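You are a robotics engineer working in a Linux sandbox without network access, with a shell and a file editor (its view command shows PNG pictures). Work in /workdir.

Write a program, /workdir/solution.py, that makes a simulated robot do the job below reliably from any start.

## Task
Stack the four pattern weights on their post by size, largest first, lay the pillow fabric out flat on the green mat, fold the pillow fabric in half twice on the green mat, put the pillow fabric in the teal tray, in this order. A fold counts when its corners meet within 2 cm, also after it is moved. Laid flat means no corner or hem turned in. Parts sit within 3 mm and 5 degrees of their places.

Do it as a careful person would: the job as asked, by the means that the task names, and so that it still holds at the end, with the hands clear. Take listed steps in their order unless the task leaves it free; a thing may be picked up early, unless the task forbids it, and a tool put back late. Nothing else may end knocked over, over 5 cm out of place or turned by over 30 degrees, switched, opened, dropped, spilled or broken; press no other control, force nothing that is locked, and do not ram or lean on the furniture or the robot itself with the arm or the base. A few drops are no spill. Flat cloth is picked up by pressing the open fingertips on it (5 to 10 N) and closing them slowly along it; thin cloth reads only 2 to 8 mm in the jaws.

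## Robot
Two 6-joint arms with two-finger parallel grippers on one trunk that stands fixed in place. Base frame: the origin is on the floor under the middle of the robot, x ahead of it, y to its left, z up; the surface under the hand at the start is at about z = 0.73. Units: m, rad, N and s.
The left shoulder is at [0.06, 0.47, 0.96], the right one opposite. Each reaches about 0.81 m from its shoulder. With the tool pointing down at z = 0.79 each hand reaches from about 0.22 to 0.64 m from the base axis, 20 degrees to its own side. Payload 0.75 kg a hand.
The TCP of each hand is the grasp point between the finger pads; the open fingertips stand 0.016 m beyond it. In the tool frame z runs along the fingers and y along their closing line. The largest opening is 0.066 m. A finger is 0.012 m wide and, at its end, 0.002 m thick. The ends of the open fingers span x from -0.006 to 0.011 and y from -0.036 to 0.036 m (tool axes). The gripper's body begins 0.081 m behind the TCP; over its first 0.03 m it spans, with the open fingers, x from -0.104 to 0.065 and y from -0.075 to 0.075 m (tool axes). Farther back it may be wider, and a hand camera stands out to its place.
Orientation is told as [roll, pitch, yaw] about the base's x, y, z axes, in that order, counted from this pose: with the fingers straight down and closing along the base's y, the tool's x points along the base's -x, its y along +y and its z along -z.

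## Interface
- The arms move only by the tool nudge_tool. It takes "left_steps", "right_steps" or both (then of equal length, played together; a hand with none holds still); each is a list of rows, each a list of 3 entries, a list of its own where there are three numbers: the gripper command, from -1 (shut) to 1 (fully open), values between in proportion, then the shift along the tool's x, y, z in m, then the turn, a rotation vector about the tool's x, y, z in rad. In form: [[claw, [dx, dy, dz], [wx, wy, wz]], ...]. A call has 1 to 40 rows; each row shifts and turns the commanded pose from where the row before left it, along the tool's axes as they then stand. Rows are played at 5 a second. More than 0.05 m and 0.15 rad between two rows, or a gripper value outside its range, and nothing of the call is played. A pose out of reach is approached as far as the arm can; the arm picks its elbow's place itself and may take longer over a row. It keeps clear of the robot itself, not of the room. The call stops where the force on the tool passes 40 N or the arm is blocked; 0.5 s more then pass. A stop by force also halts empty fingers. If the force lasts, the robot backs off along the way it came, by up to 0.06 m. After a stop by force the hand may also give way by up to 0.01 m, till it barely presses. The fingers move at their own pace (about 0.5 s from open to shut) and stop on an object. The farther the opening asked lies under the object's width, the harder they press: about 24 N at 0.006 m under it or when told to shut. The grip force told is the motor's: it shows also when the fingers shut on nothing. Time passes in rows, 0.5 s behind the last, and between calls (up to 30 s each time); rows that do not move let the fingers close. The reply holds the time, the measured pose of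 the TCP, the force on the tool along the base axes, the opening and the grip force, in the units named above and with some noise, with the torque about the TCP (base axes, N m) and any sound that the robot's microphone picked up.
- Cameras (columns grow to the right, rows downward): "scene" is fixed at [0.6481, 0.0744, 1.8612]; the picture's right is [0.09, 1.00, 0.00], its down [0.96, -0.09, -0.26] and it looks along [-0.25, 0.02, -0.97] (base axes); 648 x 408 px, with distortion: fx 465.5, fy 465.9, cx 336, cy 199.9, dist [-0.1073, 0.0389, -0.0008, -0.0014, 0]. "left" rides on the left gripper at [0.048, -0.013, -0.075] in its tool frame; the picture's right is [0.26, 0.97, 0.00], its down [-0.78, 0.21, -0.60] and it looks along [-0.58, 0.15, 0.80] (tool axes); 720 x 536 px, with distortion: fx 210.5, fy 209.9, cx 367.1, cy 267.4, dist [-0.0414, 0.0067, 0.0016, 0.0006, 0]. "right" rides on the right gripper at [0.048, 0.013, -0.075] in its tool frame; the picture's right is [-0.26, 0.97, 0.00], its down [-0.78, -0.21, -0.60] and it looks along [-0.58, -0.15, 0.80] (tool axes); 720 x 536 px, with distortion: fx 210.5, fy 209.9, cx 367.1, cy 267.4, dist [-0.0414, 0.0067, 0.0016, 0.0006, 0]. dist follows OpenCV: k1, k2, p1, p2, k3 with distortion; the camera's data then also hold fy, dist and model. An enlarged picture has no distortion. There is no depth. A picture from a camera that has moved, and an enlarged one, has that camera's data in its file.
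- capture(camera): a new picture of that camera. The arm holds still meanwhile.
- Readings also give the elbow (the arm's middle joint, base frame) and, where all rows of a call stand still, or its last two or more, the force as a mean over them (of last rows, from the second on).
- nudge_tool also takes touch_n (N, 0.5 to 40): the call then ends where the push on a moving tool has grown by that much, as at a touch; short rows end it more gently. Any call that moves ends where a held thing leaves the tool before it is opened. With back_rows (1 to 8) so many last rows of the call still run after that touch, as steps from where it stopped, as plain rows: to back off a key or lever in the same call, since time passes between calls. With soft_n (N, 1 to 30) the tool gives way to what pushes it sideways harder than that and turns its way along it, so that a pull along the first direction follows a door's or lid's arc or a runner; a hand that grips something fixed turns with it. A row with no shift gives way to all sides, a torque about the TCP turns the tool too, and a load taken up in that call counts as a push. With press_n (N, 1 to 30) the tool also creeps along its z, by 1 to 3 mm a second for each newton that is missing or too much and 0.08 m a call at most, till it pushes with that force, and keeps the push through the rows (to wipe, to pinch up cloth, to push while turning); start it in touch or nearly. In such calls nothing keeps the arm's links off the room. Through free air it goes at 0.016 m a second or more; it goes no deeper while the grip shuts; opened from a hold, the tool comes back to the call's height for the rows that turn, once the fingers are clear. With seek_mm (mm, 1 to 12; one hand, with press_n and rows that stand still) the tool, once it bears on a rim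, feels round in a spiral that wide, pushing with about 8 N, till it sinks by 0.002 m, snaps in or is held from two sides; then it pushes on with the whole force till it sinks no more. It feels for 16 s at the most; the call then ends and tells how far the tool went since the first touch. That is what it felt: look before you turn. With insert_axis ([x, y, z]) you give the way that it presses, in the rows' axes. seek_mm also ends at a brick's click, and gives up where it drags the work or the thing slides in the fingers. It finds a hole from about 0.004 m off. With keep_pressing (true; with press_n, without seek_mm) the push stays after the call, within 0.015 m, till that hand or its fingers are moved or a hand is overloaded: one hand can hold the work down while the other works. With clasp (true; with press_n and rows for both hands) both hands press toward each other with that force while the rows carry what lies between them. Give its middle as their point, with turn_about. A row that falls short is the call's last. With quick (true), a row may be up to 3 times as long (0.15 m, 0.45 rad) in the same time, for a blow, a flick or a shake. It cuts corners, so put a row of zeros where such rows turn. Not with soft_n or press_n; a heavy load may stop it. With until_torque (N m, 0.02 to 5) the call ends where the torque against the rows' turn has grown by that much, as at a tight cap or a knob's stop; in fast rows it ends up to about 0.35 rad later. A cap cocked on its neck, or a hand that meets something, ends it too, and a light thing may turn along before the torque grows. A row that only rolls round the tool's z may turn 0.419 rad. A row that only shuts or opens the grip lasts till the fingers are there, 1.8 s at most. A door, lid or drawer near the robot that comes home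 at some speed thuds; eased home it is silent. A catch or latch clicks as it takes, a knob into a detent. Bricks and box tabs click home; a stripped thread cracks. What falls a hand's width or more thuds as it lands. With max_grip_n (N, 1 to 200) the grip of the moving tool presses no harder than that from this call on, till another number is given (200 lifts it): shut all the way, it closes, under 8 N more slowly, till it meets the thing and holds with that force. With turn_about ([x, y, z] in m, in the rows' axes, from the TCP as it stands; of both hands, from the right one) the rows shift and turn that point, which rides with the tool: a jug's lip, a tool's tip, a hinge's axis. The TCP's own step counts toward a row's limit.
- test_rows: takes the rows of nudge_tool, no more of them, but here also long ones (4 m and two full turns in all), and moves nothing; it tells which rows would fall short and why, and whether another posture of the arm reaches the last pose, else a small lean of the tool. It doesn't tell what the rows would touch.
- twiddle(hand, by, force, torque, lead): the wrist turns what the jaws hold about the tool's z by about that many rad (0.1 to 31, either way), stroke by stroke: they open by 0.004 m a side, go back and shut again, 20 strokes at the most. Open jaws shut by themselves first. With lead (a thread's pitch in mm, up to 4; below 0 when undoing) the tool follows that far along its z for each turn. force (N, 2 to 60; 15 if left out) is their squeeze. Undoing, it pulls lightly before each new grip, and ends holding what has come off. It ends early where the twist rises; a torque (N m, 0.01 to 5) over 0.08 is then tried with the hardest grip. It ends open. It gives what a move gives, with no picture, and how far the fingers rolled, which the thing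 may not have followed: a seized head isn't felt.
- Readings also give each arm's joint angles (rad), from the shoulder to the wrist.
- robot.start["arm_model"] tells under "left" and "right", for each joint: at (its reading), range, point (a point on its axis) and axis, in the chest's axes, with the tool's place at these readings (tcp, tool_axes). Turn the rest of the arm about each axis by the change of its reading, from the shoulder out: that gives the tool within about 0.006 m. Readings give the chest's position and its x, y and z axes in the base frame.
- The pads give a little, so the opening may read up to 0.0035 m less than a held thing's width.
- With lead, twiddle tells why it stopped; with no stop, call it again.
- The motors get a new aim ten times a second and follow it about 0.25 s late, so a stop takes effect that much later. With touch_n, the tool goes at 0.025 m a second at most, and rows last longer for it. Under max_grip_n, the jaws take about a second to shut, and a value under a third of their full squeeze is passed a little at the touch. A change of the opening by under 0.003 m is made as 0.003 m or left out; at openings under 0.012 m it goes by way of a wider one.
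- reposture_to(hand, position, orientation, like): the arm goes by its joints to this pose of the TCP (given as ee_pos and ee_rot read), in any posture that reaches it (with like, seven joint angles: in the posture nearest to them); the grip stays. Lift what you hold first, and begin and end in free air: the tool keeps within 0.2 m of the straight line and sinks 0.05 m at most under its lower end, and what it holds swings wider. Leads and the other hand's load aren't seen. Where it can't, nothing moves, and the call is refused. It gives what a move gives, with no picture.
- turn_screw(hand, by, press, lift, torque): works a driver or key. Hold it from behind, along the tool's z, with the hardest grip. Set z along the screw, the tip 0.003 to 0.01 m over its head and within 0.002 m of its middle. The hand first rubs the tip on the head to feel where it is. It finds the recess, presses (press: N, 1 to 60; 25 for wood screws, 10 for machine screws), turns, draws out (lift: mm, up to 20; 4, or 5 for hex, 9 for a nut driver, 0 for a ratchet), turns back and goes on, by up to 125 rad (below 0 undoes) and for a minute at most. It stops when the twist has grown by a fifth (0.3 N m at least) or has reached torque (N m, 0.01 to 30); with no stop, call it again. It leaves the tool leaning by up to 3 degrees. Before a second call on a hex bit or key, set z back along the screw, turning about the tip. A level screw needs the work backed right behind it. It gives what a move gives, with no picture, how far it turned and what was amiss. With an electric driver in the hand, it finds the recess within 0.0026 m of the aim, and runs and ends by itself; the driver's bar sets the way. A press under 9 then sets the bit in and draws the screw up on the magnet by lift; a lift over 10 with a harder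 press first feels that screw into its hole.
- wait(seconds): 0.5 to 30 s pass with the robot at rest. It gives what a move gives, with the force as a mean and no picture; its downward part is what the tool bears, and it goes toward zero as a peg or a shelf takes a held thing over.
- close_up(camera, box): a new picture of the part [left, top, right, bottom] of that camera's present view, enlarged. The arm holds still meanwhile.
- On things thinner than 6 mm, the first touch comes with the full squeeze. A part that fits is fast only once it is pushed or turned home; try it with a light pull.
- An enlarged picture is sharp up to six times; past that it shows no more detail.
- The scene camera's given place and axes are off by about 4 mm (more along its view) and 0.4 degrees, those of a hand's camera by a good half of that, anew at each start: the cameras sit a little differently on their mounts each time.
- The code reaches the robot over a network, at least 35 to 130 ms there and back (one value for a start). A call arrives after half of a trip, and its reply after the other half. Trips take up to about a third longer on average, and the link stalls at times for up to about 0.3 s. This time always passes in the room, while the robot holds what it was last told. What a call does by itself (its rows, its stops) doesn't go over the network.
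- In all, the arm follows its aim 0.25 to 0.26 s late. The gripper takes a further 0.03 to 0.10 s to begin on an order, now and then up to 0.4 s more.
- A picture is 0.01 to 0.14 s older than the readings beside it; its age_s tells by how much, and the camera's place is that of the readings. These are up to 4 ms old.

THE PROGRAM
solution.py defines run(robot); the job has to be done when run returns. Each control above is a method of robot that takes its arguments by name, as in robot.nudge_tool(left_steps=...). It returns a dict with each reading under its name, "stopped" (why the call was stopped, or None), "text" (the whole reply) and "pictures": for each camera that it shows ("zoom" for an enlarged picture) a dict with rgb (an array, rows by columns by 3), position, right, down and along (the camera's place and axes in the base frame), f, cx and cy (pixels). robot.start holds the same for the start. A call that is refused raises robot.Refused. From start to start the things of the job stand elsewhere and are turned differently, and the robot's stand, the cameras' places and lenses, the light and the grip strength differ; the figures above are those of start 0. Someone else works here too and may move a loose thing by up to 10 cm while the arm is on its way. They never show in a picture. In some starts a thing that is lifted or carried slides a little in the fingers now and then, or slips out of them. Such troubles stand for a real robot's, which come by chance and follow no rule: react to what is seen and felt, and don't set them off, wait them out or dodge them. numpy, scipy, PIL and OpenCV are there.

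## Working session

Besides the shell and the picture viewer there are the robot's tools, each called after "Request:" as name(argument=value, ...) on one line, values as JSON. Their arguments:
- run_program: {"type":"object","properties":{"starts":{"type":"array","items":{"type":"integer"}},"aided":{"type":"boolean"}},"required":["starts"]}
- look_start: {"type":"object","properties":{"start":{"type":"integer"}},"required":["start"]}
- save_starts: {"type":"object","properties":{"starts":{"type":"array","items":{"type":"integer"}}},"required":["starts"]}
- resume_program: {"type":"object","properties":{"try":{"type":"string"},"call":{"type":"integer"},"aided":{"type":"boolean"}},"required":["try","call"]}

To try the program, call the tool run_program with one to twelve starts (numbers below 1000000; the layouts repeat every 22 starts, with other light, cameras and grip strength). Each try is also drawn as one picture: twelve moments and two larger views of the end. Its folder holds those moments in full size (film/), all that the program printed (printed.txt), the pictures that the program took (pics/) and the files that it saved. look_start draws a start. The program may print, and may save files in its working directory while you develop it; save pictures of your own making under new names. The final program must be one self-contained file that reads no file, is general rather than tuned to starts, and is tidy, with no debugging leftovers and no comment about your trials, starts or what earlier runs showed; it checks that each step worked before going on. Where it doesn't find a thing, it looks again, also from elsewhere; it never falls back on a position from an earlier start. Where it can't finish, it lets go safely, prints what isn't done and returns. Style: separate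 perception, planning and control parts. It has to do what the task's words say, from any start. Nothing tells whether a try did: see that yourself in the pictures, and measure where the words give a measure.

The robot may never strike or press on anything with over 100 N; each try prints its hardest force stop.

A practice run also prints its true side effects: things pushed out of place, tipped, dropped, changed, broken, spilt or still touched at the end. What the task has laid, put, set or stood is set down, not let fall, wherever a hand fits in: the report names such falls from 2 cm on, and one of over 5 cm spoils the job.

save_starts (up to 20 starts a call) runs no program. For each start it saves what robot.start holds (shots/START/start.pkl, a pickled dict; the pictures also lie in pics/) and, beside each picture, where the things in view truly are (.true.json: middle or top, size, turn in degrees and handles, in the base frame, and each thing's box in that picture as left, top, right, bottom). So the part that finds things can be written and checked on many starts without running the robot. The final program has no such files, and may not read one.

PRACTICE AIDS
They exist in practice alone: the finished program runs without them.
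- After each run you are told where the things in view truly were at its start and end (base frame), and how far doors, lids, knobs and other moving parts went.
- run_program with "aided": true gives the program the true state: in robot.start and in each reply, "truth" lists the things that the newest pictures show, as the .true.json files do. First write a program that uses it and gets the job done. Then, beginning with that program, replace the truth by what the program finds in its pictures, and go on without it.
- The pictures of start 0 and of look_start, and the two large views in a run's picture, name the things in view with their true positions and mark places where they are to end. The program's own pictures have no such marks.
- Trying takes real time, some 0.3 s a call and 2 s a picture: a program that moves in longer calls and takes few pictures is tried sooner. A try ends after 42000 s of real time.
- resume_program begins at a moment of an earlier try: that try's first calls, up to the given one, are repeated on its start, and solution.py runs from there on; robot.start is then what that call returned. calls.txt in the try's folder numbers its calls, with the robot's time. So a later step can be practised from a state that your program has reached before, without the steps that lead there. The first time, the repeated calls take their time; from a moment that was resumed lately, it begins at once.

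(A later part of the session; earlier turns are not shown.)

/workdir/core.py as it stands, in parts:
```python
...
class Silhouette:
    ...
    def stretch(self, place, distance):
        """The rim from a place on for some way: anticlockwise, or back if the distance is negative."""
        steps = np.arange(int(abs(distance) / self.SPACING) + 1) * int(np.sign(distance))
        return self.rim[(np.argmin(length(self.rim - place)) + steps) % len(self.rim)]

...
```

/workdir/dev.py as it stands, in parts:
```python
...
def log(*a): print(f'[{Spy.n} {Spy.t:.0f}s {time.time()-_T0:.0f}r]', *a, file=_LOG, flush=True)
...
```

```bash
cd /workdir; ls -la runs/{155_start178,155_start186,156_start209,156_start201,156_start200,164_start220,164_start225,164_start227,169_start240,169_start251,150_start52,152_start70}/views.pkl 2>&1 | cut -c20-; cat tmp/hv.py; cat ld.py
```

```text
agent 16321503 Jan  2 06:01 runs/150_start52/views.pkl
agent 19212647 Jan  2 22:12 runs/152_start70/views.pkl
agent 24682541 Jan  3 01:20 runs/155_start178/views.pkl
agent 25068184 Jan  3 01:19 runs/155_start186/views.pkl
agent 14967389 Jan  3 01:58 runs/156_start200/views.pkl
agent 16560243 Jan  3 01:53 runs/156_start201/views.pkl
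agent 21241191 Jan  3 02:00 runs/156_start209/views.pkl
agent 31842746 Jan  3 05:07 runs/164_start220/views.pkl
agent 37186163 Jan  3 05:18 runs/164_start225/views.pkl
agent 36315794 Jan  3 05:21 runs/164_start227/views.pkl
agent 24486667 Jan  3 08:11 runs/169_start240/views.pkl
agent 24878321 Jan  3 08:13 runs/169_start251/views.pkl
import sys; sys.path.insert(0,'/workdir')
from ld import *
# hv.py NNN cols start:a-b,...  hand views (upright crop) and zoomed scene views, with true corners
ims=[];lab=[]; cols=int(sys.argv[2]); w=1920//cols; R=float(os.environ.get('R',0.13))
for a in sys.argv[3:]:
    *rr,s,ns=a.split(':'); sys.argv[1]=(rr or [sys.argv[1]])[0]; r=glob.glob(f'/workdir/runs/{sys.argv[1]}_start{s}')+glob.glob(f'/workdir/runs/{sys.argv[1]}_start{s}_*'); r=os.path.basename(r[0]); K=state(r)['keep']; V=views(r)
    for n in ns.split(','):
        a,b=map(int,(n.split('-')*2)[:2])
        for v in V:
            if not a<=v.n<=b or (not v.hand and (v.focal[0]<560 or os.environ.get("H"))): continue
            f=v.truth.get('pillow fabric'); C=np.array(f['own_corners'])+K['off'] if f else []
            if v.hand:
                im=v.rgb.copy(); Q=[np.ravel(v.pixels(c)) for c in C]
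                if np.any(v.distortion): im=im[40:340,170:570]; Q=[q-[170,40] for q in Q]
                Q=[(np.array(im.shape[1::-1])-1-q)*w/im.shape[1] for q in Q]; im=cv2.resize(im[::-1,::-1],(w,w*im.shape[0]//im.shape[1]),interpolation=cv2.INTER_CUBIC)
            else:
                mid=hit_level(v.pose.point,v.rays(np.array([v.rgb.shape[1::-1]])/2))[0]; span=min(R*2,abs(v.pose.point[2]-.73)*v.rgb.shape[0]/2/v.focal[0]*1.15)
                t=TopView(v,mid,span,2*span/w); im=t.rgb[w//8:-w//8-1,:w].copy(); Q=[((hit_level(v.pose.point,(c-v.pose.point)[None])[0]-t.origin)/t.step)[::-1]-[0,w//8] for c in C]
            for k,(q,c) in enumerate(zip(Q,C)):
                q=tuple(int(x) for x in np.clip(q,-999,9999)); cv2.circle(im,q,2,(0,0,255),-1); cv2.putText(im,f'{k}',(q[0]+3,q[1]-2),0,0.45,(0,255,255),1,cv2.LINE_AA)
            ims.append(im); lab.append(f'{s}:{v.n} {(v.hand or " ")[0]}')
sheet(ims,cols,labels=lab)
import os; os.environ['OMP_NUM_THREADS']='1'
import pickle, glob, json, sys, time
from core import *
from PIL import Image
np.set_printoptions(precision=4,suppress=True,linewidth=220)
def views(run):
    out=[]
    for d in pickle.load(open(f'/workdir/runs/{run}/views.pkl','rb')):
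        v=View.__new__(View); v.__dict__.update(d); v.rgb=cv2.imdecode(d['png'],1); v.pose=Pose(*d['pose']); v.tips={h:Pose(*p) for h,p in d['tips'].items()}; v.run=run; out.append(v)
    return out
def state(run): return pickle.load(open(f'/workdir/runs/{run}/state.pkl','rb'))
def runs(pat): return sorted([os.path.basename(r) for r in glob.glob('/workdir/runs/'+pat) if os.path.exists(r+'/views.pkl')],key=lambda r:(r.split('_')[0],int(r.split('start')[1].split('_')[0])))
def start(i): return pickle.load(open(f'/workdir/shots/{i}/start.pkl','rb'))
def sheet(ims,cols,w=None,out='/workdir/tmp/a.png',labels=None):
    ims=[np.uint8(i*255) if i.dtype==bool else i for i in ims]
    ims=[np.ascontiguousarray(np.dstack([i]*3) if i.ndim==2 else i) for i in ims]
    if w: ims=[cv2.resize(i,(w,int(i.shape[0]*w/i.shape[1])),interpolation=cv2.INTER_AREA if w<i.shape[1] else cv2.INTER_CUBIC) for i in ims]
    H=max(i.shape[0] for i in ims); W=max(i.shape[1] for i in ims); M=np.zeros((H*((len(ims)+cols-1)//cols),W*cols,3),np.uint8)
    for k,i in enumerate(ims):
        i=i.copy()
        if labels:
            for c,t in (((0,0,0),3),((255,255,0),1)): cv2.putText(i,str(labels[k]),(3,14),0,0.45,c,t,cv2.LINE_AA)
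        M[H*(k//cols):H*(k//cols)+i.shape[0],W*(k%cols):W*(k%cols)+i.shape[1]]=i
    Image.fromarray(M).save(out)
def truth(i):
    out={}
    for p in glob.glob(f'/workdir/shots/{i}/pics/*true.json'):
        T=json.load(open(p)); T=[v for v in T.values() if isinstance(v,list)][0]; out.update({t['name']:t for t in T})
    return out
def rig0(i):
    class R: pass
    r=R(); r.start=start(i); return Rig(r)
```

```bash
cd /workdir; H=1 python3 tmp/hv.py 155 4 155:178:208 155:186:263 156:209:246,401 156:201:315 156:200:273 164:220:238 164:225:760 164:227:765 169:240:220 169:251:347 152:70:390
```

```text
(no output)
```

View /workdir/tmp/a.png

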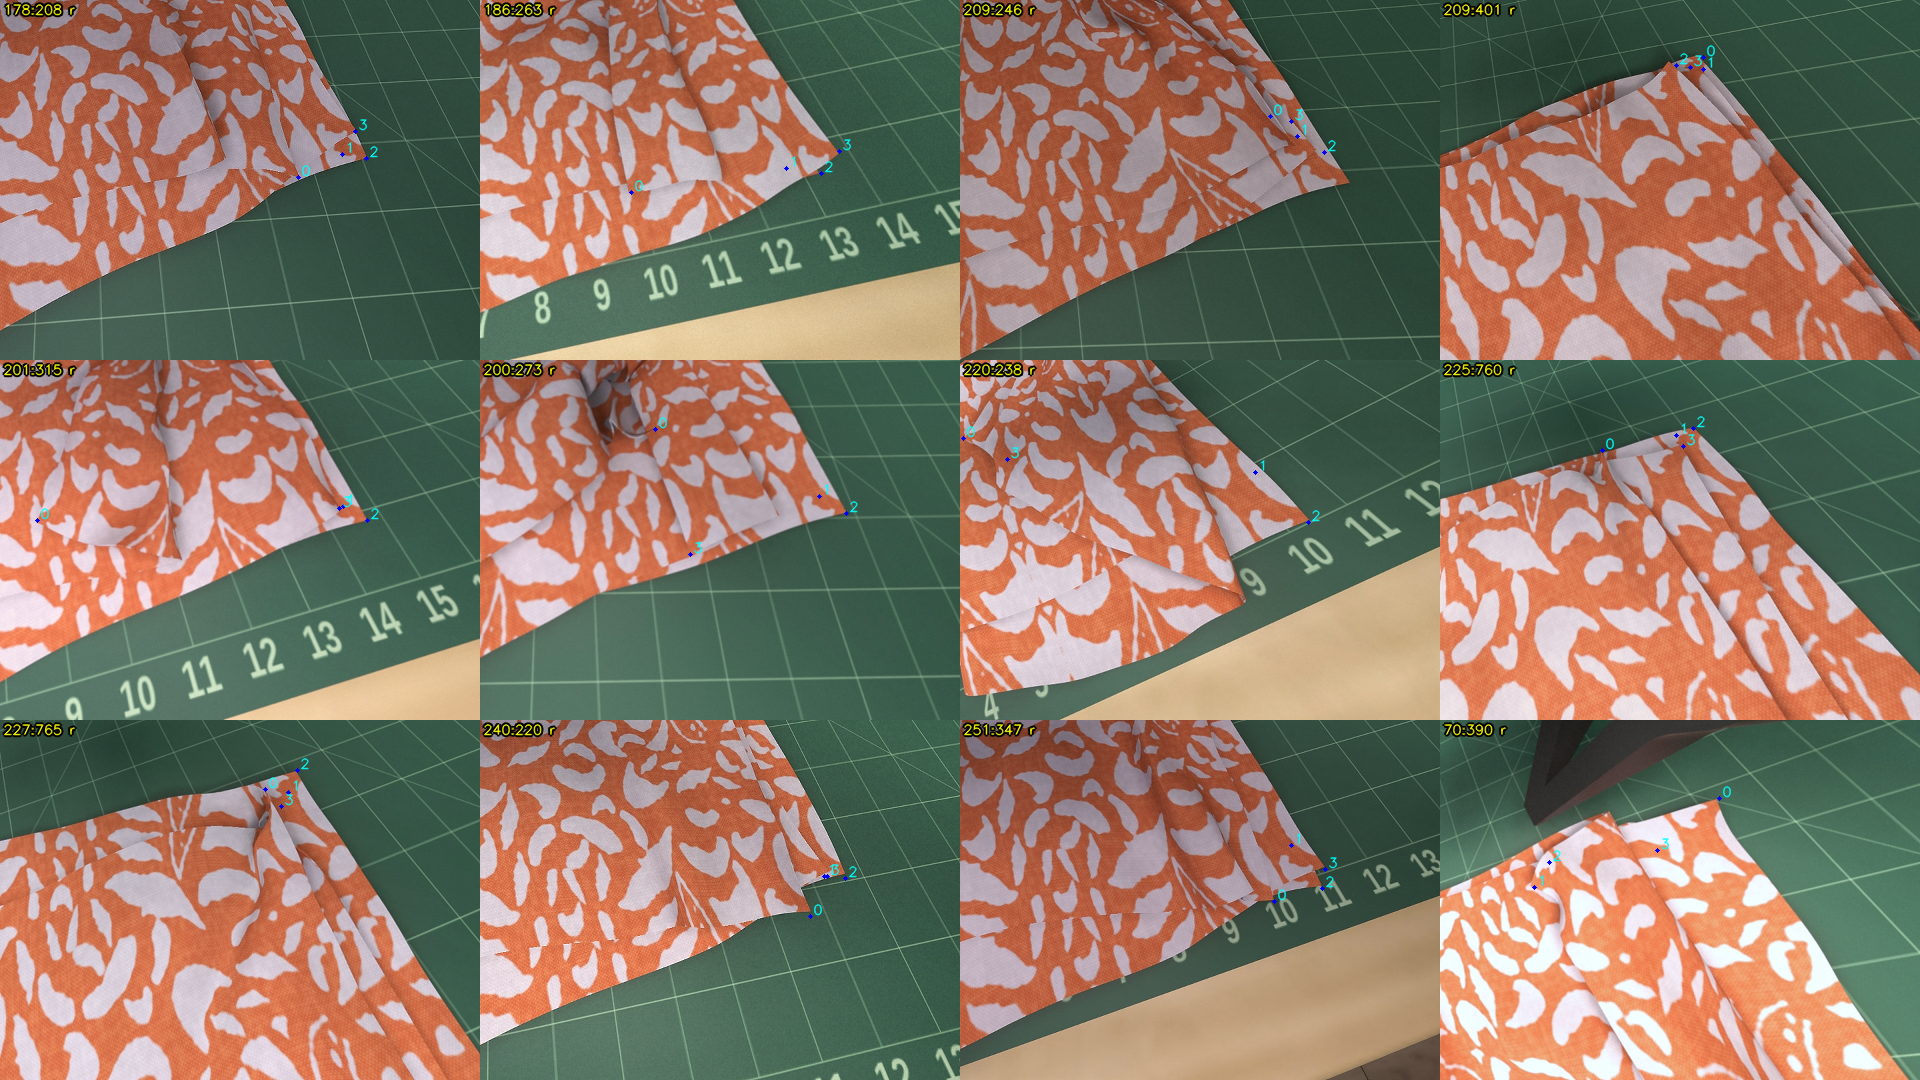

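```bash
cd /workdir; cat > tmp/t5.py <<'E'
import re,sys
for s in sys.argv[2:]:
    R=open(f'runs/{sys.argv[1]}_start{s}/log.txt').read().split('\n'); print('==',s); out=[]
    for l in R:
        m=re.search(r'open ([\d.]+) top ([\d.]+)',l)
        if m: op=m.group(1); top=round(1000*float(m.group(2))-730)
        m=re.search(r' seen ([\d.]+)',l)
        if m: ar=float(m.group(1))/.31/.435
        m=re.search(r'GAPS (.*)',l)
        if m: g=eval(m.group(1))
        m=re.search(r'NOTE oooo (\d+) (-?\d+)',l)
        if m: out.append(f"\n{l.split()[1]} a{ar:.3f} o{op} t{top} d{m.group(1)} m{m.group(2)} {[a-b for a,b in zip((435,310,435,310,534,534),g)]}".replace(', ',','))
        m=re.search(r'NOTE (stretch.*|ironed.*|relay.*|FLAT|MISHAP|[xo]*x[xo]* )',l)
        if m: out.append(m.group(1).replace('stretch ','s').replace('ironed ','i').replace('relay ','R').replace(' ',''))
    print(*out)
E
python3 tmp/t5.py 170 255 260 262 263 252
```

```text
== 255
RNone 
257s a0.963 o0.96 t25 d19 m16 [25,-1,-1,7,-3,26] s13 
273s a1.004 o1.0 t7 d8 m3 [1,-1,-3,3,-4,3] FLAT MISHAP RNone ooxx R-1 ooxo R-1 ooxo R-1 ooxo R1 MISHAP RNone MISHAP RNone RNone oxxo oxxo R-1 oxxo oxxo R-1 xxxo R1 ooxo R-1 ooxo ooxo R-1 xoxo xoxo xoxo R0 xoox R1 oxox ooox 
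1485s a0.923 o0.91 t17 d12 m15 [23,19,20,14,28,27] s02 
1501s a0.974 o0.96 t18 d11 m9 [11,8,10,9,-1,28] s13 
1516s a0.977 o0.97 t17 d9 m0 [10,6,10,10,8,18] i3c1z11 
1547s a0.971 o0.96 t11 d8 m14 [9,7,14,8,8,20] s13 
1562s a0.977 o0.97 t13 d10 m10 [8,6,8,9,7,14] i1c3z11 i3c1z15 
1614s a0.975 o0.96 t15 d8 m-13 [6,8,18,9,7,22] s13 
1630s a0.978 o0.97 t15 d11 m-14 [11,8,10,7,7,19] s03 
1642s a0.983 o0.97 t15 d8 m-17 [5,8,14,7,7,17] s12 
1657s a0.983 o0.98 t15 d9 m-18 [9,10,9,6,4,18] RNone xxxo
== 260
RNone 
221s a0.971 o0.97 t21 d18 m16 [22,0,-1,10,-6,29] s13 
236s a0.987 o0.99 t5 d10 m12 [10,0,2,4,4,7] FLAT MISHAP RNone oxoo 
621s a0.945 o0.94 t13 d16 m17 [21,19,7,0,16,19] s12 
636s a0.986 o0.98 t7 d8 m14 [2,12,7,-1,6,9] FLAT MISHAP RNone RNone 
849s a0.987 o0.97 t16 d8 m-14 [15,21,-1,-1,-3,27] s02 
864s a1.000 o0.99 t12 d12 m-6 [13,12,-1,0,3,14] s03 
876s a1.006 o1.0 t11 d8 m-6 [5,12,3,2,0,15] i0c1z5 i1c2z2 xooo xooo R1 
1004s a0.995 o0.99 t10 d5 m26 [1,7,7,-4,-4,13] s02 
1020s a1.003 o1.0 t7 d9 m23 [1,1,3,-2,0,4] FLAT MISHAP RNone RNone ooxo ooxo i0c1z12 i1c2z8 ooxo ooxo i0c1z11 i2c3z1 ooxo ooxo R-1 ooxo ooxo i2c3z1 ooxo ooxo R0 xoox R1 
1562s a1.000 o0.99 t13 d6 m8 [-2,6,15,12,-10,32] s13 
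1578s a0.969 o0.96 t15 d10 m10 [4,7,23,10,11,21] s03 
1590s a0.974 o0.97 t15 d15 m11 [14,5,13,9,9,20] s12 
1605s a0.980 o0.98 t15 d11 m8 [3,5,21,8,8,20] i3c3z10 
1634s a0.974 o0.96 t11 d13 m20 [10,3,17,6,7,19] s13 
1650s a0.978 o0.97 t10 d11 m14 [5,4,15,4,8,13] s03 
1662s a0.981 o0.97 t10 d14 m12 [13,3,8,6,7,14] s12 
1677s a0.986 o0.98 t10 d10 m14 [2,4,14,5,4,12] i3c3z10 
1706s a0.980 o0.97 t10 d13 m16 [10,2,14,6,6,18] s13 
1722s a0.982 o0.97 t11 d10 m18 [5,4,13,5,6,13] s03 
1734s a0.984 o0.98 t10 d14 m17 [11,3,7,5,6,13] s12 
1749s a0.985 o0.97 t10 d10 m19 [1,4,14,5,5,12] FLAT MISHAP
== 262
RNone 
260s a0.948 o0.94 t25 d21 m13 [15,26,3,3,2,29] s13 
277s a0.983 o0.97 t17 d10 m9 [5,6,1,1,2,6] FLAT MISHAP RNone xooo 
654s a0.975 o0.97 t14 d5 m13 [8,7,11,7,-6,30] s13 
671s a1.000 o0.99 t14 d6 m6 [3,1,2,4,0,7] i2c0z7 
701s a0.991 o0.99 t11 d9 m24 [3,-1,2,10,-4,14] s13 
717s a0.996 o0.99 t11 d8 m19 [2,-1,1,6,-1,7] FLAT MISHAP RNone MISHAP RNone RNone RNone oxoo ooox 
1570s a0.894 o0.88 t22 d11 m-7 [45,13,18,31,7,71] s02 ooxo 
1605s a0.923 o0.92 t18 d14 m22 [28,5,19,24,29,26] s13 
1622s a0.963 o0.95 t19 d14 m8 [11,2,6,18,-5,31] i0c1z8 i2c3z17 i3c0z10 ooxo ooxo i0c1z9 i2c3z9 i3c0z15 
1768s a0.969 o0.96 t19 d5 m2 [31,7,10,23,17,34] s02 
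1785s a0.943 o0.93 t21 d13 m3 [44,6,15,20,38,25] s03 ooox ooox
== 263
RNone oxoo oxoo R-1 oxoo 
552s a0.953 o0.94 t11 d14 m15 [7,6,19,16,16,17] s13 
568s a0.980 o0.97 t8 d9 m16 [5,6,3,9,10,5] s02 
582s a1.006 o0.99 t8 d9 m18 [0,4,0,1,-7,10] FLAT MISHAP RNone RNone RNone xoox R1 ooxo 
856s a0.937 o0.93 t17 d10 m38 [7,5,36,19,27,23] s12 
872s a0.983 o0.98 t11 d10 m30 [9,4,5,14,10,11] i0c1z4 i2c3z12 i3c0z9 
934s a0.991 o0.98 t12 d7 m26 [7,6,9,15,3,21] s02 
950s a0.977 o0.97 t17 d8 m24 [9,1,12,12,12,13] s13 
965s a0.991 o0.98 t16 d8 m17 [0,0,11,8,1,13] i2c3z6 
999s a0.995 o0.98 t7 d8 m-5 [2,2,7,4,2,8] R-1 
1042s a0.974 o0.96 t14 d13 m-6 [26,7,1,10,12,20] s03 
1055s a1.006 o1.0 t8 d9 m-7 [-2,5,2,3,-3,7] R-1 
1110s a0.994 o0.99 t9 d8 m18 [12,5,1,4,1,15] s02 
1125s a1.010 o0.99 t7 d8 m20 [4,0,0,1,0,4] FLAT MISHAP RNone ooxx R-1 ooxo 
1666s a0.945 o0.93 t19 d13 m27 [4,0,30,26,17,27] s12 
1682s a0.986 o0.97 t19 d8 m24 [6,-2,8,20,3,19] s02 
1697s a0.975 o0.96 t19 d9 m27 [8,-1,10,16,7,16] i2c3z16 
1726s a0.974 o0.97 t16 d11 m12 [9,-1,12,11,7,15] s02 
1740s a0.979 o0.97 t17 d10 m0 [10,-2,9,11,8,13] s03 
1753s a0.984 o0.98 t17 d9 m2 [0,0,11,13,4,12] i2c3z10 
1786s a0.978 o0.97 t14 d10 m-22 [4,-2,19,14,7,19] s12 ooxo ooxo
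== 252
RNone xooo xooo i0c0z13 xooo xooo i0c0z12 xooo xooo R1 
450s a0.981 o0.98 t16 d11 m-9 [1,0,5,14,-8,21] s13 
467s a0.999 o1.0 t10 d9 m-4 [1,-3,1,5,-3,5] R-1 
532s a0.993 o0.99 t9 d8 m17 [8,2,2,6,-4,17] s13 
550s a0.999 o0.99 t10 d9 m15 [7,-1,-1,4,2,4] FLAT MISHAP RNone MISHAP RNone MISHAP RNone RNone RNone xooo 
1432s a0.957 o0.95 t9 d7 m8 [-1,13,17,2,-10,32] s13 
1449s a0.990 o0.99 t8 d8 m1 [-2,4,3,1,-3,6] FLAT MISHAP
```

```bash
cd /workdir; ls -la runs/170_*/views.pkl | cut -c24-; R=0.3 python3 tmp/hv.py 170 4 253:472,506,537,577 259:257,291,337,368,778,820,865,910 2>&1 | tail -2
```

```text
t 11456571 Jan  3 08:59 runs/170_start254/views.pkl
t 26369728 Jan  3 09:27 runs/170_start256/views.pkl
t 26009657 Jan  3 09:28 runs/170_start257/views.pkl
t 34692939 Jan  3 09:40 runs/170_start261/views.pkl
                         ~~~~^^^^^^^^^^^^^^^^^^^^^^^^^^^^^^^^^^^^^^^
FileNotFoundError: [Errno 2] No such file or directory: '/workdir/runs/170_start253/views.pkl'
```

```bash
cd /workdir; cat > tmp/t6.py <<'E'
import re,sys
import numpy as np
for s in sys.argv[2:]:
    R=open(f'runs/{sys.argv[1]}_start{s}/log.txt').read().split('\n'); print('==',s); out=[]; arm=0
    for l in R:
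        m=re.search(r'fabric (\[\[.*\]\]) open ([\d.]+) top ([\d.]+)',l)
        if m: C=np.array(eval(m.group(1))); op=m.group(2); top=round(1000*float(m.group(3))-730)
        if ' seen ' in l:
            x=[float(a) for a in re.findall(r'-?\d+\.\d*',l.split('seen')[1].replace('float64',''))]
        m=re.search(r'NOTE ([xo]{4}) (\d+) (-?\d+)',l)
        if m and arm:
            arm=0
            c,sn=np.cos(x[5]),np.sin(x[5]); Q=(C[:,:2]-x[1:3])@[[c,-sn],[sn,c]]; t=''
            for d in ((-1,-1),(1,-1),(1,1),(-1,1)):
                k=np.argmax(Q@d); v=1000*(np.array(x[3:5])/2-Q[k]*d); t+=f' c{k}({v[0]:.0f},{v[1]:.0f},{1000*C[k,2]-730:.0f})'
            out.append(f"{l.split()[1]} {m.group(1)} o{op} t{top} {1000*x[3]:.0f}x{1000*x[4]:.0f}{t}\n")
        m=re.search(r'NOTE (relay.*|FLAT|MISHAP)',l)
        if m: out.append(m.group(1).replace('relay ','R')); arm=1
        m=re.search(r'PINCHED (.)\w* ([\d.]+)',l)
        if m and arm: out.append(f'{m.group(1)}{1000*float(m.group(2)):.1f}')
    print(*out)
E
python3 tmp/t6.py 170 253 255 258 259
```

```text
== 253
RNone l1.9 r1.9 l2.3 275s xxoo o0.89 t74 335x434 c0(4,-5,14) c3(97,40,18) c2(8,6,1) c1(17,26,1)
 R-1 r2.3 l2.7 MISHAP RNone r2.3 l1.9 r1.9 r1.9 l1.5 l1.9 r1.5 r2.3 651s oxxo o0.89 t88 325x422 c1(14,-7,2) c2(62,1,53) c3(34,25,0) c0(11,7,1)
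 R-1 r1.9 l2.3 696s oxxo o0.89 t88 320x430 c1(15,-7,2) c2(55,7,67) c3(27,31,0) c0(1,9,1)
 R-1 r2.3 l2.3 739s oxxo o0.9 t94 324x418 c1(10,-7,2) c2(73,1,44) c3(31,23,0) c0(-3,10,1)
 R-1 r2.7 l2.3 792s oxxo o0.92 t94 326x430 c1(13,-6,2) c2(69,-0,53) c3(26,34,0) c0(3,6,1)
 R-1 r2.3 l2.3 MISHAP RNone r2.3 l1.5 r2.3 l1.9 l3.4 l1.5 r2.3 l2.7 MISHAP RNone r3.0 RNone r2.3 l1.5 r1.9 1293s oxoo o0.93 t66 325x437 c0(2,-5,4) c3(63,18,23) c2(12,7,1) c1(10,14,1)
 R-1 r2.7 l2.3 MISHAP RNone l1.9 r1.9 l3.0 l1.5 r2.3 1496s oxox o0.81 t90 299x413 c3(5,6,1) c0(57,-1,50) c1(29,10,1) c2(19,4,1)
 R-1 r2.3 l1.9 MISHAP RNone r1.9 l1.5 r1.5 l1.9 l3.0
== 255
RNone l2.6 r1.0 r1.8 l1.8 257s oooo o0.96 t25 331x435 c0(6,-5,3) c3(21,-6,1) c2(9,5,1) c1(12,29,1)
 FLAT l2.1 r2.1 MISHAP RNone r2.6 l1.8 r2.6 413s ooxx o0.95 t18 324x441 c1(11,6,2) c2(3,-5,1) c3(73,67,1) c0(12,8,1)
 R-1 r1.8 l2.6 459s ooxo o0.99 t9 328x444 c1(11,8,1) c2(7,-4,1) c3(60,63,1) c0(3,8,1)
 R-1 r2.3 l7.3 508s ooxo o0.98 t13 328x443 c1(13,8,1) c2(7,-4,1) c3(53,55,1) c0(3,7,2)
 R-1 r2.6 l2.3 556s ooxo o0.99 t13 330x442 c1(14,6,2) c2(7,-4,1) c3(56,50,1) c0(4,10,1)
 R1 r2.6 l2.1 MISHAP RNone r1.8 l0.3 l1.8 r1.6 l1.3 r1.8 MISHAP RNone l3.6 RNone l2.3 r1.6 l2.1 1001s oxxo o0.92 t22 321x437 c3(38,-8,1) c0(39,-4,1) c1(29,43,1) c2(3,19,1)
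 R-1 r2.1 l2.3 1075s oxxo o0.95 t16 318x440 c3(35,20,1) c0(7,-1,1) c1(33,45,3) c2(4,18,1)
 R-1 r2.1 l2.3 1140s xxxo o0.96 t15 318x443 c3(39,20,1) c0(-9,-1,1) c1(31,47,1) c2(8,17,1)
 R1 r2.3 l1.8 1190s ooxo o0.95 t13 317x453 c3(23,27,1) c0(-8,-5,1) c1(27,69,3) c2(14,9,1)
 R-1 r2.3 l2.1 1236s ooxo o0.97 t10 319x450 c3(16,5,1) c0(-6,-6,1) c1(25,59,1) c2(12,20,1)
 R-1 r2.1 l2.3 1302s xoxo o0.97 t11 322x447 c3(40,24,1) c0(-5,-4,6) c1(30,49,1) c2(11,9,1)
 R0 r2.3 l2.6 1392s xoox o0.84 t23 282x434 c0(55,-4,3) c3(18,2,12) c2(14,8,9) c1(36,77,3)
 R1 r2.1 l2.3 1446s oxox o0.97 t21 320x449 c0(15,-6,7) c3(17,19,12) c2(7,14,15) c1(28,51,21)
 RNone l2.1 r1.6 l2.3 1752s xxxo o0.93 t22 322x438 c3(50,-7,1) c0(57,3,1) c1(26,27,1) c2(7,29,1)

== 258
RNone l3.2 r1.6 l2.2 r1.4 r2.7 l2.0 l2.2 456s xooo o0.94 t26 316x461 c3(73,51,1) c0(-1,19,4) c1(6,17,10) c2(9,12,1)
 R1 r2.3 l2.5 629s xoxo o0.97 t13 319x441 c3(57,29,1) c0(-6,6,1) c1(18,26,1) c2(9,14,1)
 R-1 r2.0 l2.2 676s xooo o0.97 t11 320x440 c3(52,31,1) c0(-8,-1,1) c1(12,19,11) c2(14,6,1)
 R1 r2.2 l2.3 743s xooo o0.98 t10 322x448 c3(48,38,1) c0(-5,-0,1) c1(11,20,8) c2(17,5,1)
 R1 r2.2 l2.3 809s xoxo o0.96 t18 321x444 c1(145,15,0) c2(-84,126,2) c3(174,4,1) c0(-107,140,1)
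 R-1 r2.3 l1.1 MISHAP RNone r3.1 RNone r2.5 l1.6 r1.6 r2.0 l1.6 l2.3 1145s xxoo o0.82 t28 314x451 c3(98,18,9) c0(110,47,1) c1(5,21,10) c2(8,13,6)
 R-1 r3.1 l2.3 1190s xxoo o0.84 t29 318x497 c3(110,78,1) c0(90,83,2) c1(6,21,10) c2(7,3,7)
 R-1 r2.9 l2.3 1235s xxoo o0.89 t44 318x500 c3(99,95,3) c0(27,69,44) c1(5,23,10) c2(8,1,6)
 R-1 r3.8 l2.5 1283s xxoo o0.87 t41 317x492 c3(113,83,1) c0(20,67,28) c1(5,24,10) c2(6,2,6)
 R-1 r4.0 l2.2 1329s xooo o0.87 t27 310x461 c3(96,35,6) c0(17,28,14) c1(9,23,10) c2(18,22,21)
 R-1 r5.9 l2.0 1377s xxoo o0.87 t30 314x459 c3(93,44,1) c0(37,38,0) c1(5,35,10) c2(12,3,11)
 R-1 r7.9 l2.3 RNone r7.6 MISHAP MISHAP MISHAP MISHAP MISHAP MISHAP MISHAP MISHAP MISHAP MISHAP MISHAP MISHAP MISHAP MISHAP MISHAP MISHAP MISHAP MISHAP MISHAP MISHAP MISHAP MISHAP MISHAP MISHAP MISHAP MISHAP MISHAP MISHAP MISHAP MISHAP MISHAP MISHAP MISHAP MISHAP MISHAP MISHAP MISHAP MISHAP MISHAP MISHAP MISHAP MISHAP MISHAP MISHAP MISHAP MISHAP MISHAP MISHAP MISHAP MISHAP MISHAP MISHAP MISHAP MISHAP MISHAP MISHAP MISHAP MISHAP MISHAP
== 259
RNone l2.3 r1.7 l2.3 l1.7 l2.3 326s xooo o0.86 t26 318x429 c0(36,28,16) c3(51,-10,1) c2(-10,10,1) c1(17,29,1)
 R1 r2.6 l2.3 374s xooo o0.97 t15 320x440 c0(50,22,3) c3(12,-10,1) c2(-12,18,2) c1(21,20,1)
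 R1 r2.3 l2.6 440s xooo o0.95 t15 317x433 c0(52,21,5) c3(15,-9,1) c2(-10,25,9) c1(24,14,1)
 R-1 r8.9 l2.0 483s xooo o0.96 t13 317x440 c0(49,19,6) c3(14,-9,1) c2(-11,20,6) c1(20,12,1)
 R0 r2.3 l2.3 555s xxxx o0.79 t22 267x439 c3(83,21,2) c0(29,25,9) c1(-1,10,7) c2(57,17,9)
 R-1 r3.0 l3.0 MISHAP RNone r4.3 RNone l8.9 RNone l2.0 r1.7 l1.7 l2.3 791s oxox o0.95 t17 329x443 c3(26,4,1) c0(52,19,13) c1(-2,30,10) c2(27,25,1)
 R-1 r2.3 l2.0 MISHAP RNone r3.3 RNone r4.0 RNone r2.3 l2.6 r2.3 l2.0 r2.3 1100s ooxo o0.97 t13 319x440 c2(16,1,3) c1(2,3,1) c0(27,32,6) c3(36,8,2)
 R-1 r2.3 l2.3 1162s ooxo o0.97 t13 318x439 c2(17,-3,2) c1(2,6,1) c0(27,31,5) c3(28,9,4)
 R-1 r2.6 l2.3 1228s ooxo o0.96 t14 318x436 c2(16,0,1) c1(4,3,1) c0(30,33,6) c3(34,11,3)
 R1 r2.0 l2.3 1295s oxxo o0.94 t12 318x434 c2(16,-2,3) c1(8,14,0) c0(14,28,3) c3(37,9,2)
 R-1 r2.0 l1.7 1413s ooxo o0.88 t25 315x436 c2(11,-0,4) c1(-2,2,1) c0(61,41,2) c3(47,9,2)
 R1 r2.3 l3.3 1468s ooxx o0.85 t19 316x433 c2(12,2,6) c1(-6,2,1) c0(63,49,10) c3(85,45,1)
 R1 r2.3 l4.0 1514s ooxx o0.85 t19 314x432 c2(13,2,5) c1(-6,-1,1) c0(65,52,7) c3(88,57,1)
 R1 r2.3 l5.3 1560s ooxx o0.83 t23 313x434 c2(12,2,6) c1(-9,1,1) c0(87,52,14) c3(87,60,1)
 RNone r2.3 l1.3 r2.6 1681s ooox o0.87 t31 314x437 c1(20,2,5) c2(-11,-2,4) c3(33,8,7) c0(84,56,1)
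 R1 r2.6 l2.3 MISHAP 1729s ooox o0.98 t19 322x438 c1(23,4,6) c2(-3,-4,1) c3(7,7,1) c0(50,46,18)
```

```bash
cd /workdir; cat > tmp/t7.py <<'E'
import re,glob,collections
import numpy as np
for f in sorted(glob.glob('runs/1[5-7]*/log.txt')):
    if int(f[5:8])<154: continue
    R=open(f).read().split('\n'); pend=None
    for l in R:
        m=re.search(r'fabric (\[\[.*\]\]) open ([\d.]+) top ([\d.]+)',l)
        if m: C=np.array(eval(m.group(1)))
        if ' seen 0' in l:
            x=[float(a) for a in re.findall(r'-?\d+\.\d*(?:e-?\d+)?',l.split('seen')[1].replace('float64',''))]
        m=re.search(r'NOTE ([xo]{4}) (\d+) (-?\d+)',l)
        if m:
            c,sn=np.cos(x[5]),np.sin(x[5]); Q=(C[:,:2]-x[1:3])@[[c,-sn],[sn,c]]; t=[]
            for d in ((-1,-1),(1,-1),(1,1),(-1,1)):
                k=np.argmax(Q@d); v=1000*(np.array(x[3:5])/2-Q[k]*d); t.append(f'({v[0]:.0f},{v[1]:.0f},{1000*C[k,2]-730:.0f})')
            if pend: print(f[5:-8].replace('_start','/'),pend[2],pend[0],pend[1],'->',m.group(1)[pend[0]],t[pend[0]],end=' | '); pend=None
        m=re.search(r'NOTE rub (\d) (\w)',l)
        if m: pend=(int(m.group(1)),m.group(2)+t[int(m.group(1))],l[1:].split()[0])
E
python3 tmp/t7.py | fold -w 4000; sed -n 95,150p src/00_head.py
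```

```text
154/166 241 3 T(15,44,12) -> o (7,39,19) | 154/166 692 2 T(35,40,1) -> x (26,30,1) | 154/166 737 2 T(27,37,1) -> o (21,22,1) | 154/166 857 2 T(28,39,1) -> o (20,20,1) | 154/166 934 2 T(25,34,1) -> x (24,24,1) | 154/166 979 2 T(26,32,1) -> o (23,24,1) | 154/171 966 1 T(6,37,1) -> o (-3,32,10) | 154/171 977 3 T(63,25,19) -> x (43,2,10) | 154/171 1022 3 T(34,14,11) -> x (40,13,8) | 154/174 475 0 T(10,7,8) -> o (6,-1,1) | 154/174 810 3 T(29,6,1) -> x (33,-0,1) | 154/174 921 0 T(36,24,1) -> o (18,1,1) | 154/174 933 3 T(49,13,1) -> x (23,-0,1) | 154/174 982 0 T(30,15,1) -> o (11,0,1) | 154/174 994 3 T(52,14,1) -> x (36,3,1) | 154/174 1228 0 T(2,2,21) -> o (6,0,12) | 154/174 1240 1 T(33,22,12) -> o (18,5,15) | 154/91 198 0 T(-7,0,6) -> o (-8,1,2) | 154/92 828 0 T(30,27,1) -> x (34,25,1) | 154/92 874 0 T(33,21,17) -> o (21,4,10) | 154/93 696 0 T(3,-14,1) -> x (-1,-15,1) | 154/93 755 3 T(19,25,1) -> x (15,26,1) | 154/93 798 3 T(17,32,1) -> x (18,30,1) | 154/93 844 3 T(18,33,1) -> x (17,36,1) | 154/93 1153 0 T(62,29,0) -> o (14,-5,3) | 154/93 1165 2 T(18,21,13) -> o (6,12,13) | 154/94 208 0 T(0,-3,7) -> o (-1,-1,4) | 154/95 189 0 T(-8,-2,14) -> o (-11,-3,5) | 154/96 213 3 T(22,36,-7) -> x (18,36,-7) | 154/96 883 2 F(21,35,23) -> x (21,35,23) | 154/96 1353 2 T(27,33,13) -> x (20,31,14) | 154/98 776 2 T(9,-2,18) -> o (1,-1,17) | 154/99 1149 3 T(30,32,1) -> x (29,38,1) | 155/177 217 0 T(39,62,0) -> x (33,59,4) | 155/178 115 0 T(-4,-2,23) -> o (-3,-5,5) | 155/179 108 0 T(-3,-6,21) -> x (1,-3,3) | 155/179 119 1 T(59,6,1) -> x (26,27,1) | 155/179 167 1 T(21,28,1) -> x (41,26,1) | 155/179 179 0 F(4,11,14) -> x (7,12,14) | 155/179 214 0 T(-0,-6,15) -> x (-6,-7,8) | 155/179 225 1 T(52,11,1) -> x (32,9,1) | 155/179 267 1 T(35,8,1) -> x (38,10,1) | 155/181 133 1 T(17,22,0) -> o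 (23,-0,1) | 155/182 199 3 T(36,50,1) -> o (1,17,1) | 156/200 97 0 T(-14,-1,23) -> x (-16,2,1) | 156/200 109 1 T(59,10,0) -> o (26,2,1) | 156/201 108 0 T(-3,-4,11) -> x (-6,-7,3) | 156/201 119 1 T(47,8,1) -> o (26,1,1) | 156/202 108 1 T(41,1,1) -> x (32,0,1) | 156/203 96 0 T(18,-13,25) -> o (4,-14,5) | 156/204 151 3 T(36,24,1) -> x (28,36,1) | 156/204 203 3 T(33,27,1) -> x (41,15,2) | 156/205 96 0 T(-7,2,10) -> x (-5,-4,6) | 156/205 108 1 T(65,35,1) -> x (29,20,1) | 156/205 150 0 T(-3,-2,1) -> x (-3,-3,1) | 156/205 162 1 T(50,19,1) -> o (19,4,1) | 156/207 99 0 T(1,7,7) -> o (5,3,3) | 156/208 143 0 T(8,8,1) -> o (8,5,1) | 156/208 155 1 T(39,17,0) -> x (14,19,1) | 156/211 105 0 T(2,0,1) -> o (2,-1,1) | 164/220 99 1 T(35,14,1) -> o (5,-2,1) | 164/220 374 0 T(35,21,12) -> x (28,28,12) | 164/220 411 0 T(31,20,17) -> x (19,26,6) | 164/220 462 0 T(31,17,16) -> x (22,13,10) | 164/220 502 0 T(31,14,16) -> x (20,14,5) | 164/220 532 0 T(29,9,5) -> x (41,7,9) | 164/220 574 0 T(30,15,14) -> x (25,19,11) | 164/220 614 0 T(38,21,22) -> x (21,27,11) | 164/220 651 0 T(41,28,26) -> x (22,24,11) | 164/221 96 0 F(-1,9,12) -> x (1,9,12) | 164/222 321 1 T(38,24,10) -> x (25,23,6) | 164/222 351 1 T(40,11,8) -> x (25,20,4) | 164/223 289 1 T(42,23,1) -> x (34,19,1) | 164/223 301 3 T(11,2,1) -> o (-1,-3,1) | 164/223 332 1 T(37,15,1) -> x (30,18,1) | 164/223 363 1 T(35,16,1) -> x (32,20,1) | 164/223 406 1 T(42,22,1) -> x (43,18,1) | 164/223 444 1 T(38,17,1) -> x (30,18,1) | 164/223 475 1 T(37,16,1) -> x (41,17,1) | 164/223 521 0 T(-6,25,1) -> o (-6,1,1) | 164/223 532 1 T(53,16,1) -> o (20,2,1) | 164/224 120 0 T(-0,4,4) -> o (0,3,1) | 164/226 278 1 T(11,15,18) -> o (7,1,12) | 164/227 632 3 T(4,19,5) -> x (-1,10,9) | 164/227 662 3 T(-4,8,8) -> o (-1,10,10) | 164/229 676 0 T(7,-6,15) -> o (-1,-8,2) |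 164/230 186 0 T(-6,21,4) -> o (-8,5,3) | 164/230 585 1 F(30,29,1) -> x (30,29,1) | 164/230 589 3 F(34,6,1) -> x (34,6,1) | 164/230 612 1 F(29,29,1) -> x (29,29,1) | 164/230 616 3 F(26,4,1) -> x (27,4,1) | 164/230 659 1 T(31,31,1) -> x (27,22,1) | 164/231 560 3 T(26,-1,1) -> x (26,-3,1) | 164/231 648 3 F(18,-5,1) -> x (17,-5,1) | 164/231 691 3 F(29,-2,1) -> x (29,-3,1) | 169/241 466 3 T(10,50,13) -> x (10,39,
13) | 169/241 497 3 T(12,25,7) -> o (17,8,12) | 169/242 400 3 T(4,4,20) -> x (-2,2,8) | 169/244 106 0 F(9,2,6) -> x (9,2,6) | 169/244 110 1 T(36,16,1) -> o (8,3,1) | 169/245 439 3 F(23,24,3) -> x (23,24,3) | 169/249 99 0 T(-2,-6,9) -> x (-3,-8,5) | 169/249 110 1 T(60,23,1) -> x (43,25,1) | 169/249 159 1 T(37,16,1) -> x (29,11,1) | 169/249 215 1 T(37,21,1) -> x (32,20,1) | 169/250 156 0 T(5,-2,10) -> x (5,-2,7) | 169/250 394 3 T(24,46,1) -> o (19,3,1) | 169/251 192 0 T(-8,18,1) -> o (-15,-2,1) | 170/252 221 0 T(4,10,7) -> x (4,9,5) | 170/252 252 0 T(12,14,13) -> x (13,13,15) | 170/252 287 0 F(13,13,12) -> x (13,13,12) | 170/252 959 0 T(6,14,6) -> o (1,10,1) | 170/255 744 1 T(39,-4,1) -> x (26,-2,1) | 170/255 800 1 T(7,-1,1) -> x (4,-3,1) | 170/255 917 2 T(25,59,1) -> x (26,50,1) | 170/255 965 0 T(40,24,1) -> x (37,18,1) | 170/255 977 2 T(29,44,1) -> x (28,35,1) | 170/255 1065 1 T(17,19,12) -> o (6,7,11) | 170/255 1077 3 T(32,40,21) -> o (13,16,17) | 170/256 230 1 T(32,35,1) -> o (25,8,1) | 170/258 337 0 T(73,51,1) -> x (49,59,1) | 170/258 368 0 T(53,63,1) -> x (53,35,1) | 170/258 399 0 T(50,34,1) -> x (52,35,1) | 170/258 479 0 T(52,31,1) -> x (48,27,1) | 170/258 522 0 T(48,38,1) -> x (48,34,1) | 170/259 291 0 T(50,22,3) -> x (45,17,1) | 170/259 368 0 T(49,19,6) -> x (48,17,6) | 170/259 778 2 T(27,32,6) -> x (24,28,5) | 170/259 820 2 T(27,31,5) -> x (23,24,1) | 170/259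 865 2 T(30,33,6) -> x (27,29,2) | 170/259 910 1 T(8,14,0) -> o (-5,-9,1) | 170/259 921 2 T(16,43,4) -> x (10,26,3) | 170/260 448 1 T(28,21,1) -> o (7,10,1) | 170/260 658 0 T(11,19,5) -> x (3,13,6) | 170/260 863 2 T(59,35,1) -> x (25,16,1) | 170/260 900 2 T(31,14,1) -> x (27,16,1) | 170/260 937 2 T(43,22,1) -> x (43,23,1) | 170/260 983 2 T(38,34,1) -> x (38,21,1) | 170/260 1013 2 T(31,18,1) -> x (22,18,1) | 170/262 447 0 T(17,-1,1) -> o (1,-1,1) | 170/262 1020 1 T(36,5,1) -> o (-1,2,1) | 170/262 1032 3 T(-1,13,12) -> o (-1,15,12) | 170/262 1054 2 T(28,10,25) -> o (19,3,12) | 170/262 1109 2 T(29,24,15) -> x (24,9,15) | 170/262 1178 3 F(12,30,23) -> x (11,31,23) | 170/263 350 1 T(58,21,1) -> x (71,24,1) | 170/263 396 1 T(35,17,1) -> o (11,4,1) | 170/263 602 2 T(23,21,25) -> o (7,9,11) | 170/263 1128 2 T(39,25,18) -> o (25,5,19) | 170/263 1230 2 F(31,17,19) -> x (31,18,19) |     return np.stack([np.cos(angle), np.sin(angle)], -1)


def leftward(vector):
    """A plane vector turned by a quarter turn."""
    return np.array([-vector[1], vector[0]])


def above(places, height=0.0):
    """Points at a height over the table."""
    places = np.asarray(places, float)[..., :2]
    return np.concatenate([places, np.full_like(places[..., :1], TABLE_Z + height)], -1)


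def blend(first, second, share):
    swing = turn_vector(first.axes.T @ second.axes)
    return Pose(first.point + share * (second.point - first.point), first.axes @ turn(share * swing))


class Rectangle(namedtuple("Rectangle", "middle size yaw")):
    """A rectangle on the table; its first axis is the one nearer to the base's x."""

    @classmethod
    def around(cls, places):
        middle, size, degrees = cv2.minAreaRect(np.float32(places[:, :2] * 1000))
        quarters = round(degrees / 90)
        size = size[::-1] if quarters % 2 else size
        return cls(np.array(middle) / 1000, np.array(size) / 1000, np.radians(degrees - 90 * quarters))

    @property
    def axes(self):
        return np.array([heading(self.yaw), leftward(heading(self.yaw))]).T

    @property
    def corners(self):
        return self.place(np.array([[-1, -1], [1, -1], [1, 1], [-1, 1]]) * self.size / 2)

    @property
    def diagonals(self):
        """The directions in which the corners point."""
        return heading(self.yaw + np.pi / 4 * np.array([-3, -1, 1, 3]))

    def grown(self, margin):
        return self._replace(size=self.size + 2 * margin)

    def place(self, local):
        return self.middle + np.asarray(local) @ self.axes.T

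    def local(self, places):
        return (np.asarray(places)[..., :2] - self.middle) @ self.axes

    def depth(self, places):
        """How far places lie inside the outline; negative outside."""
        return (self.size / 2 - np.abs(self.local(places))).min(-1)
```

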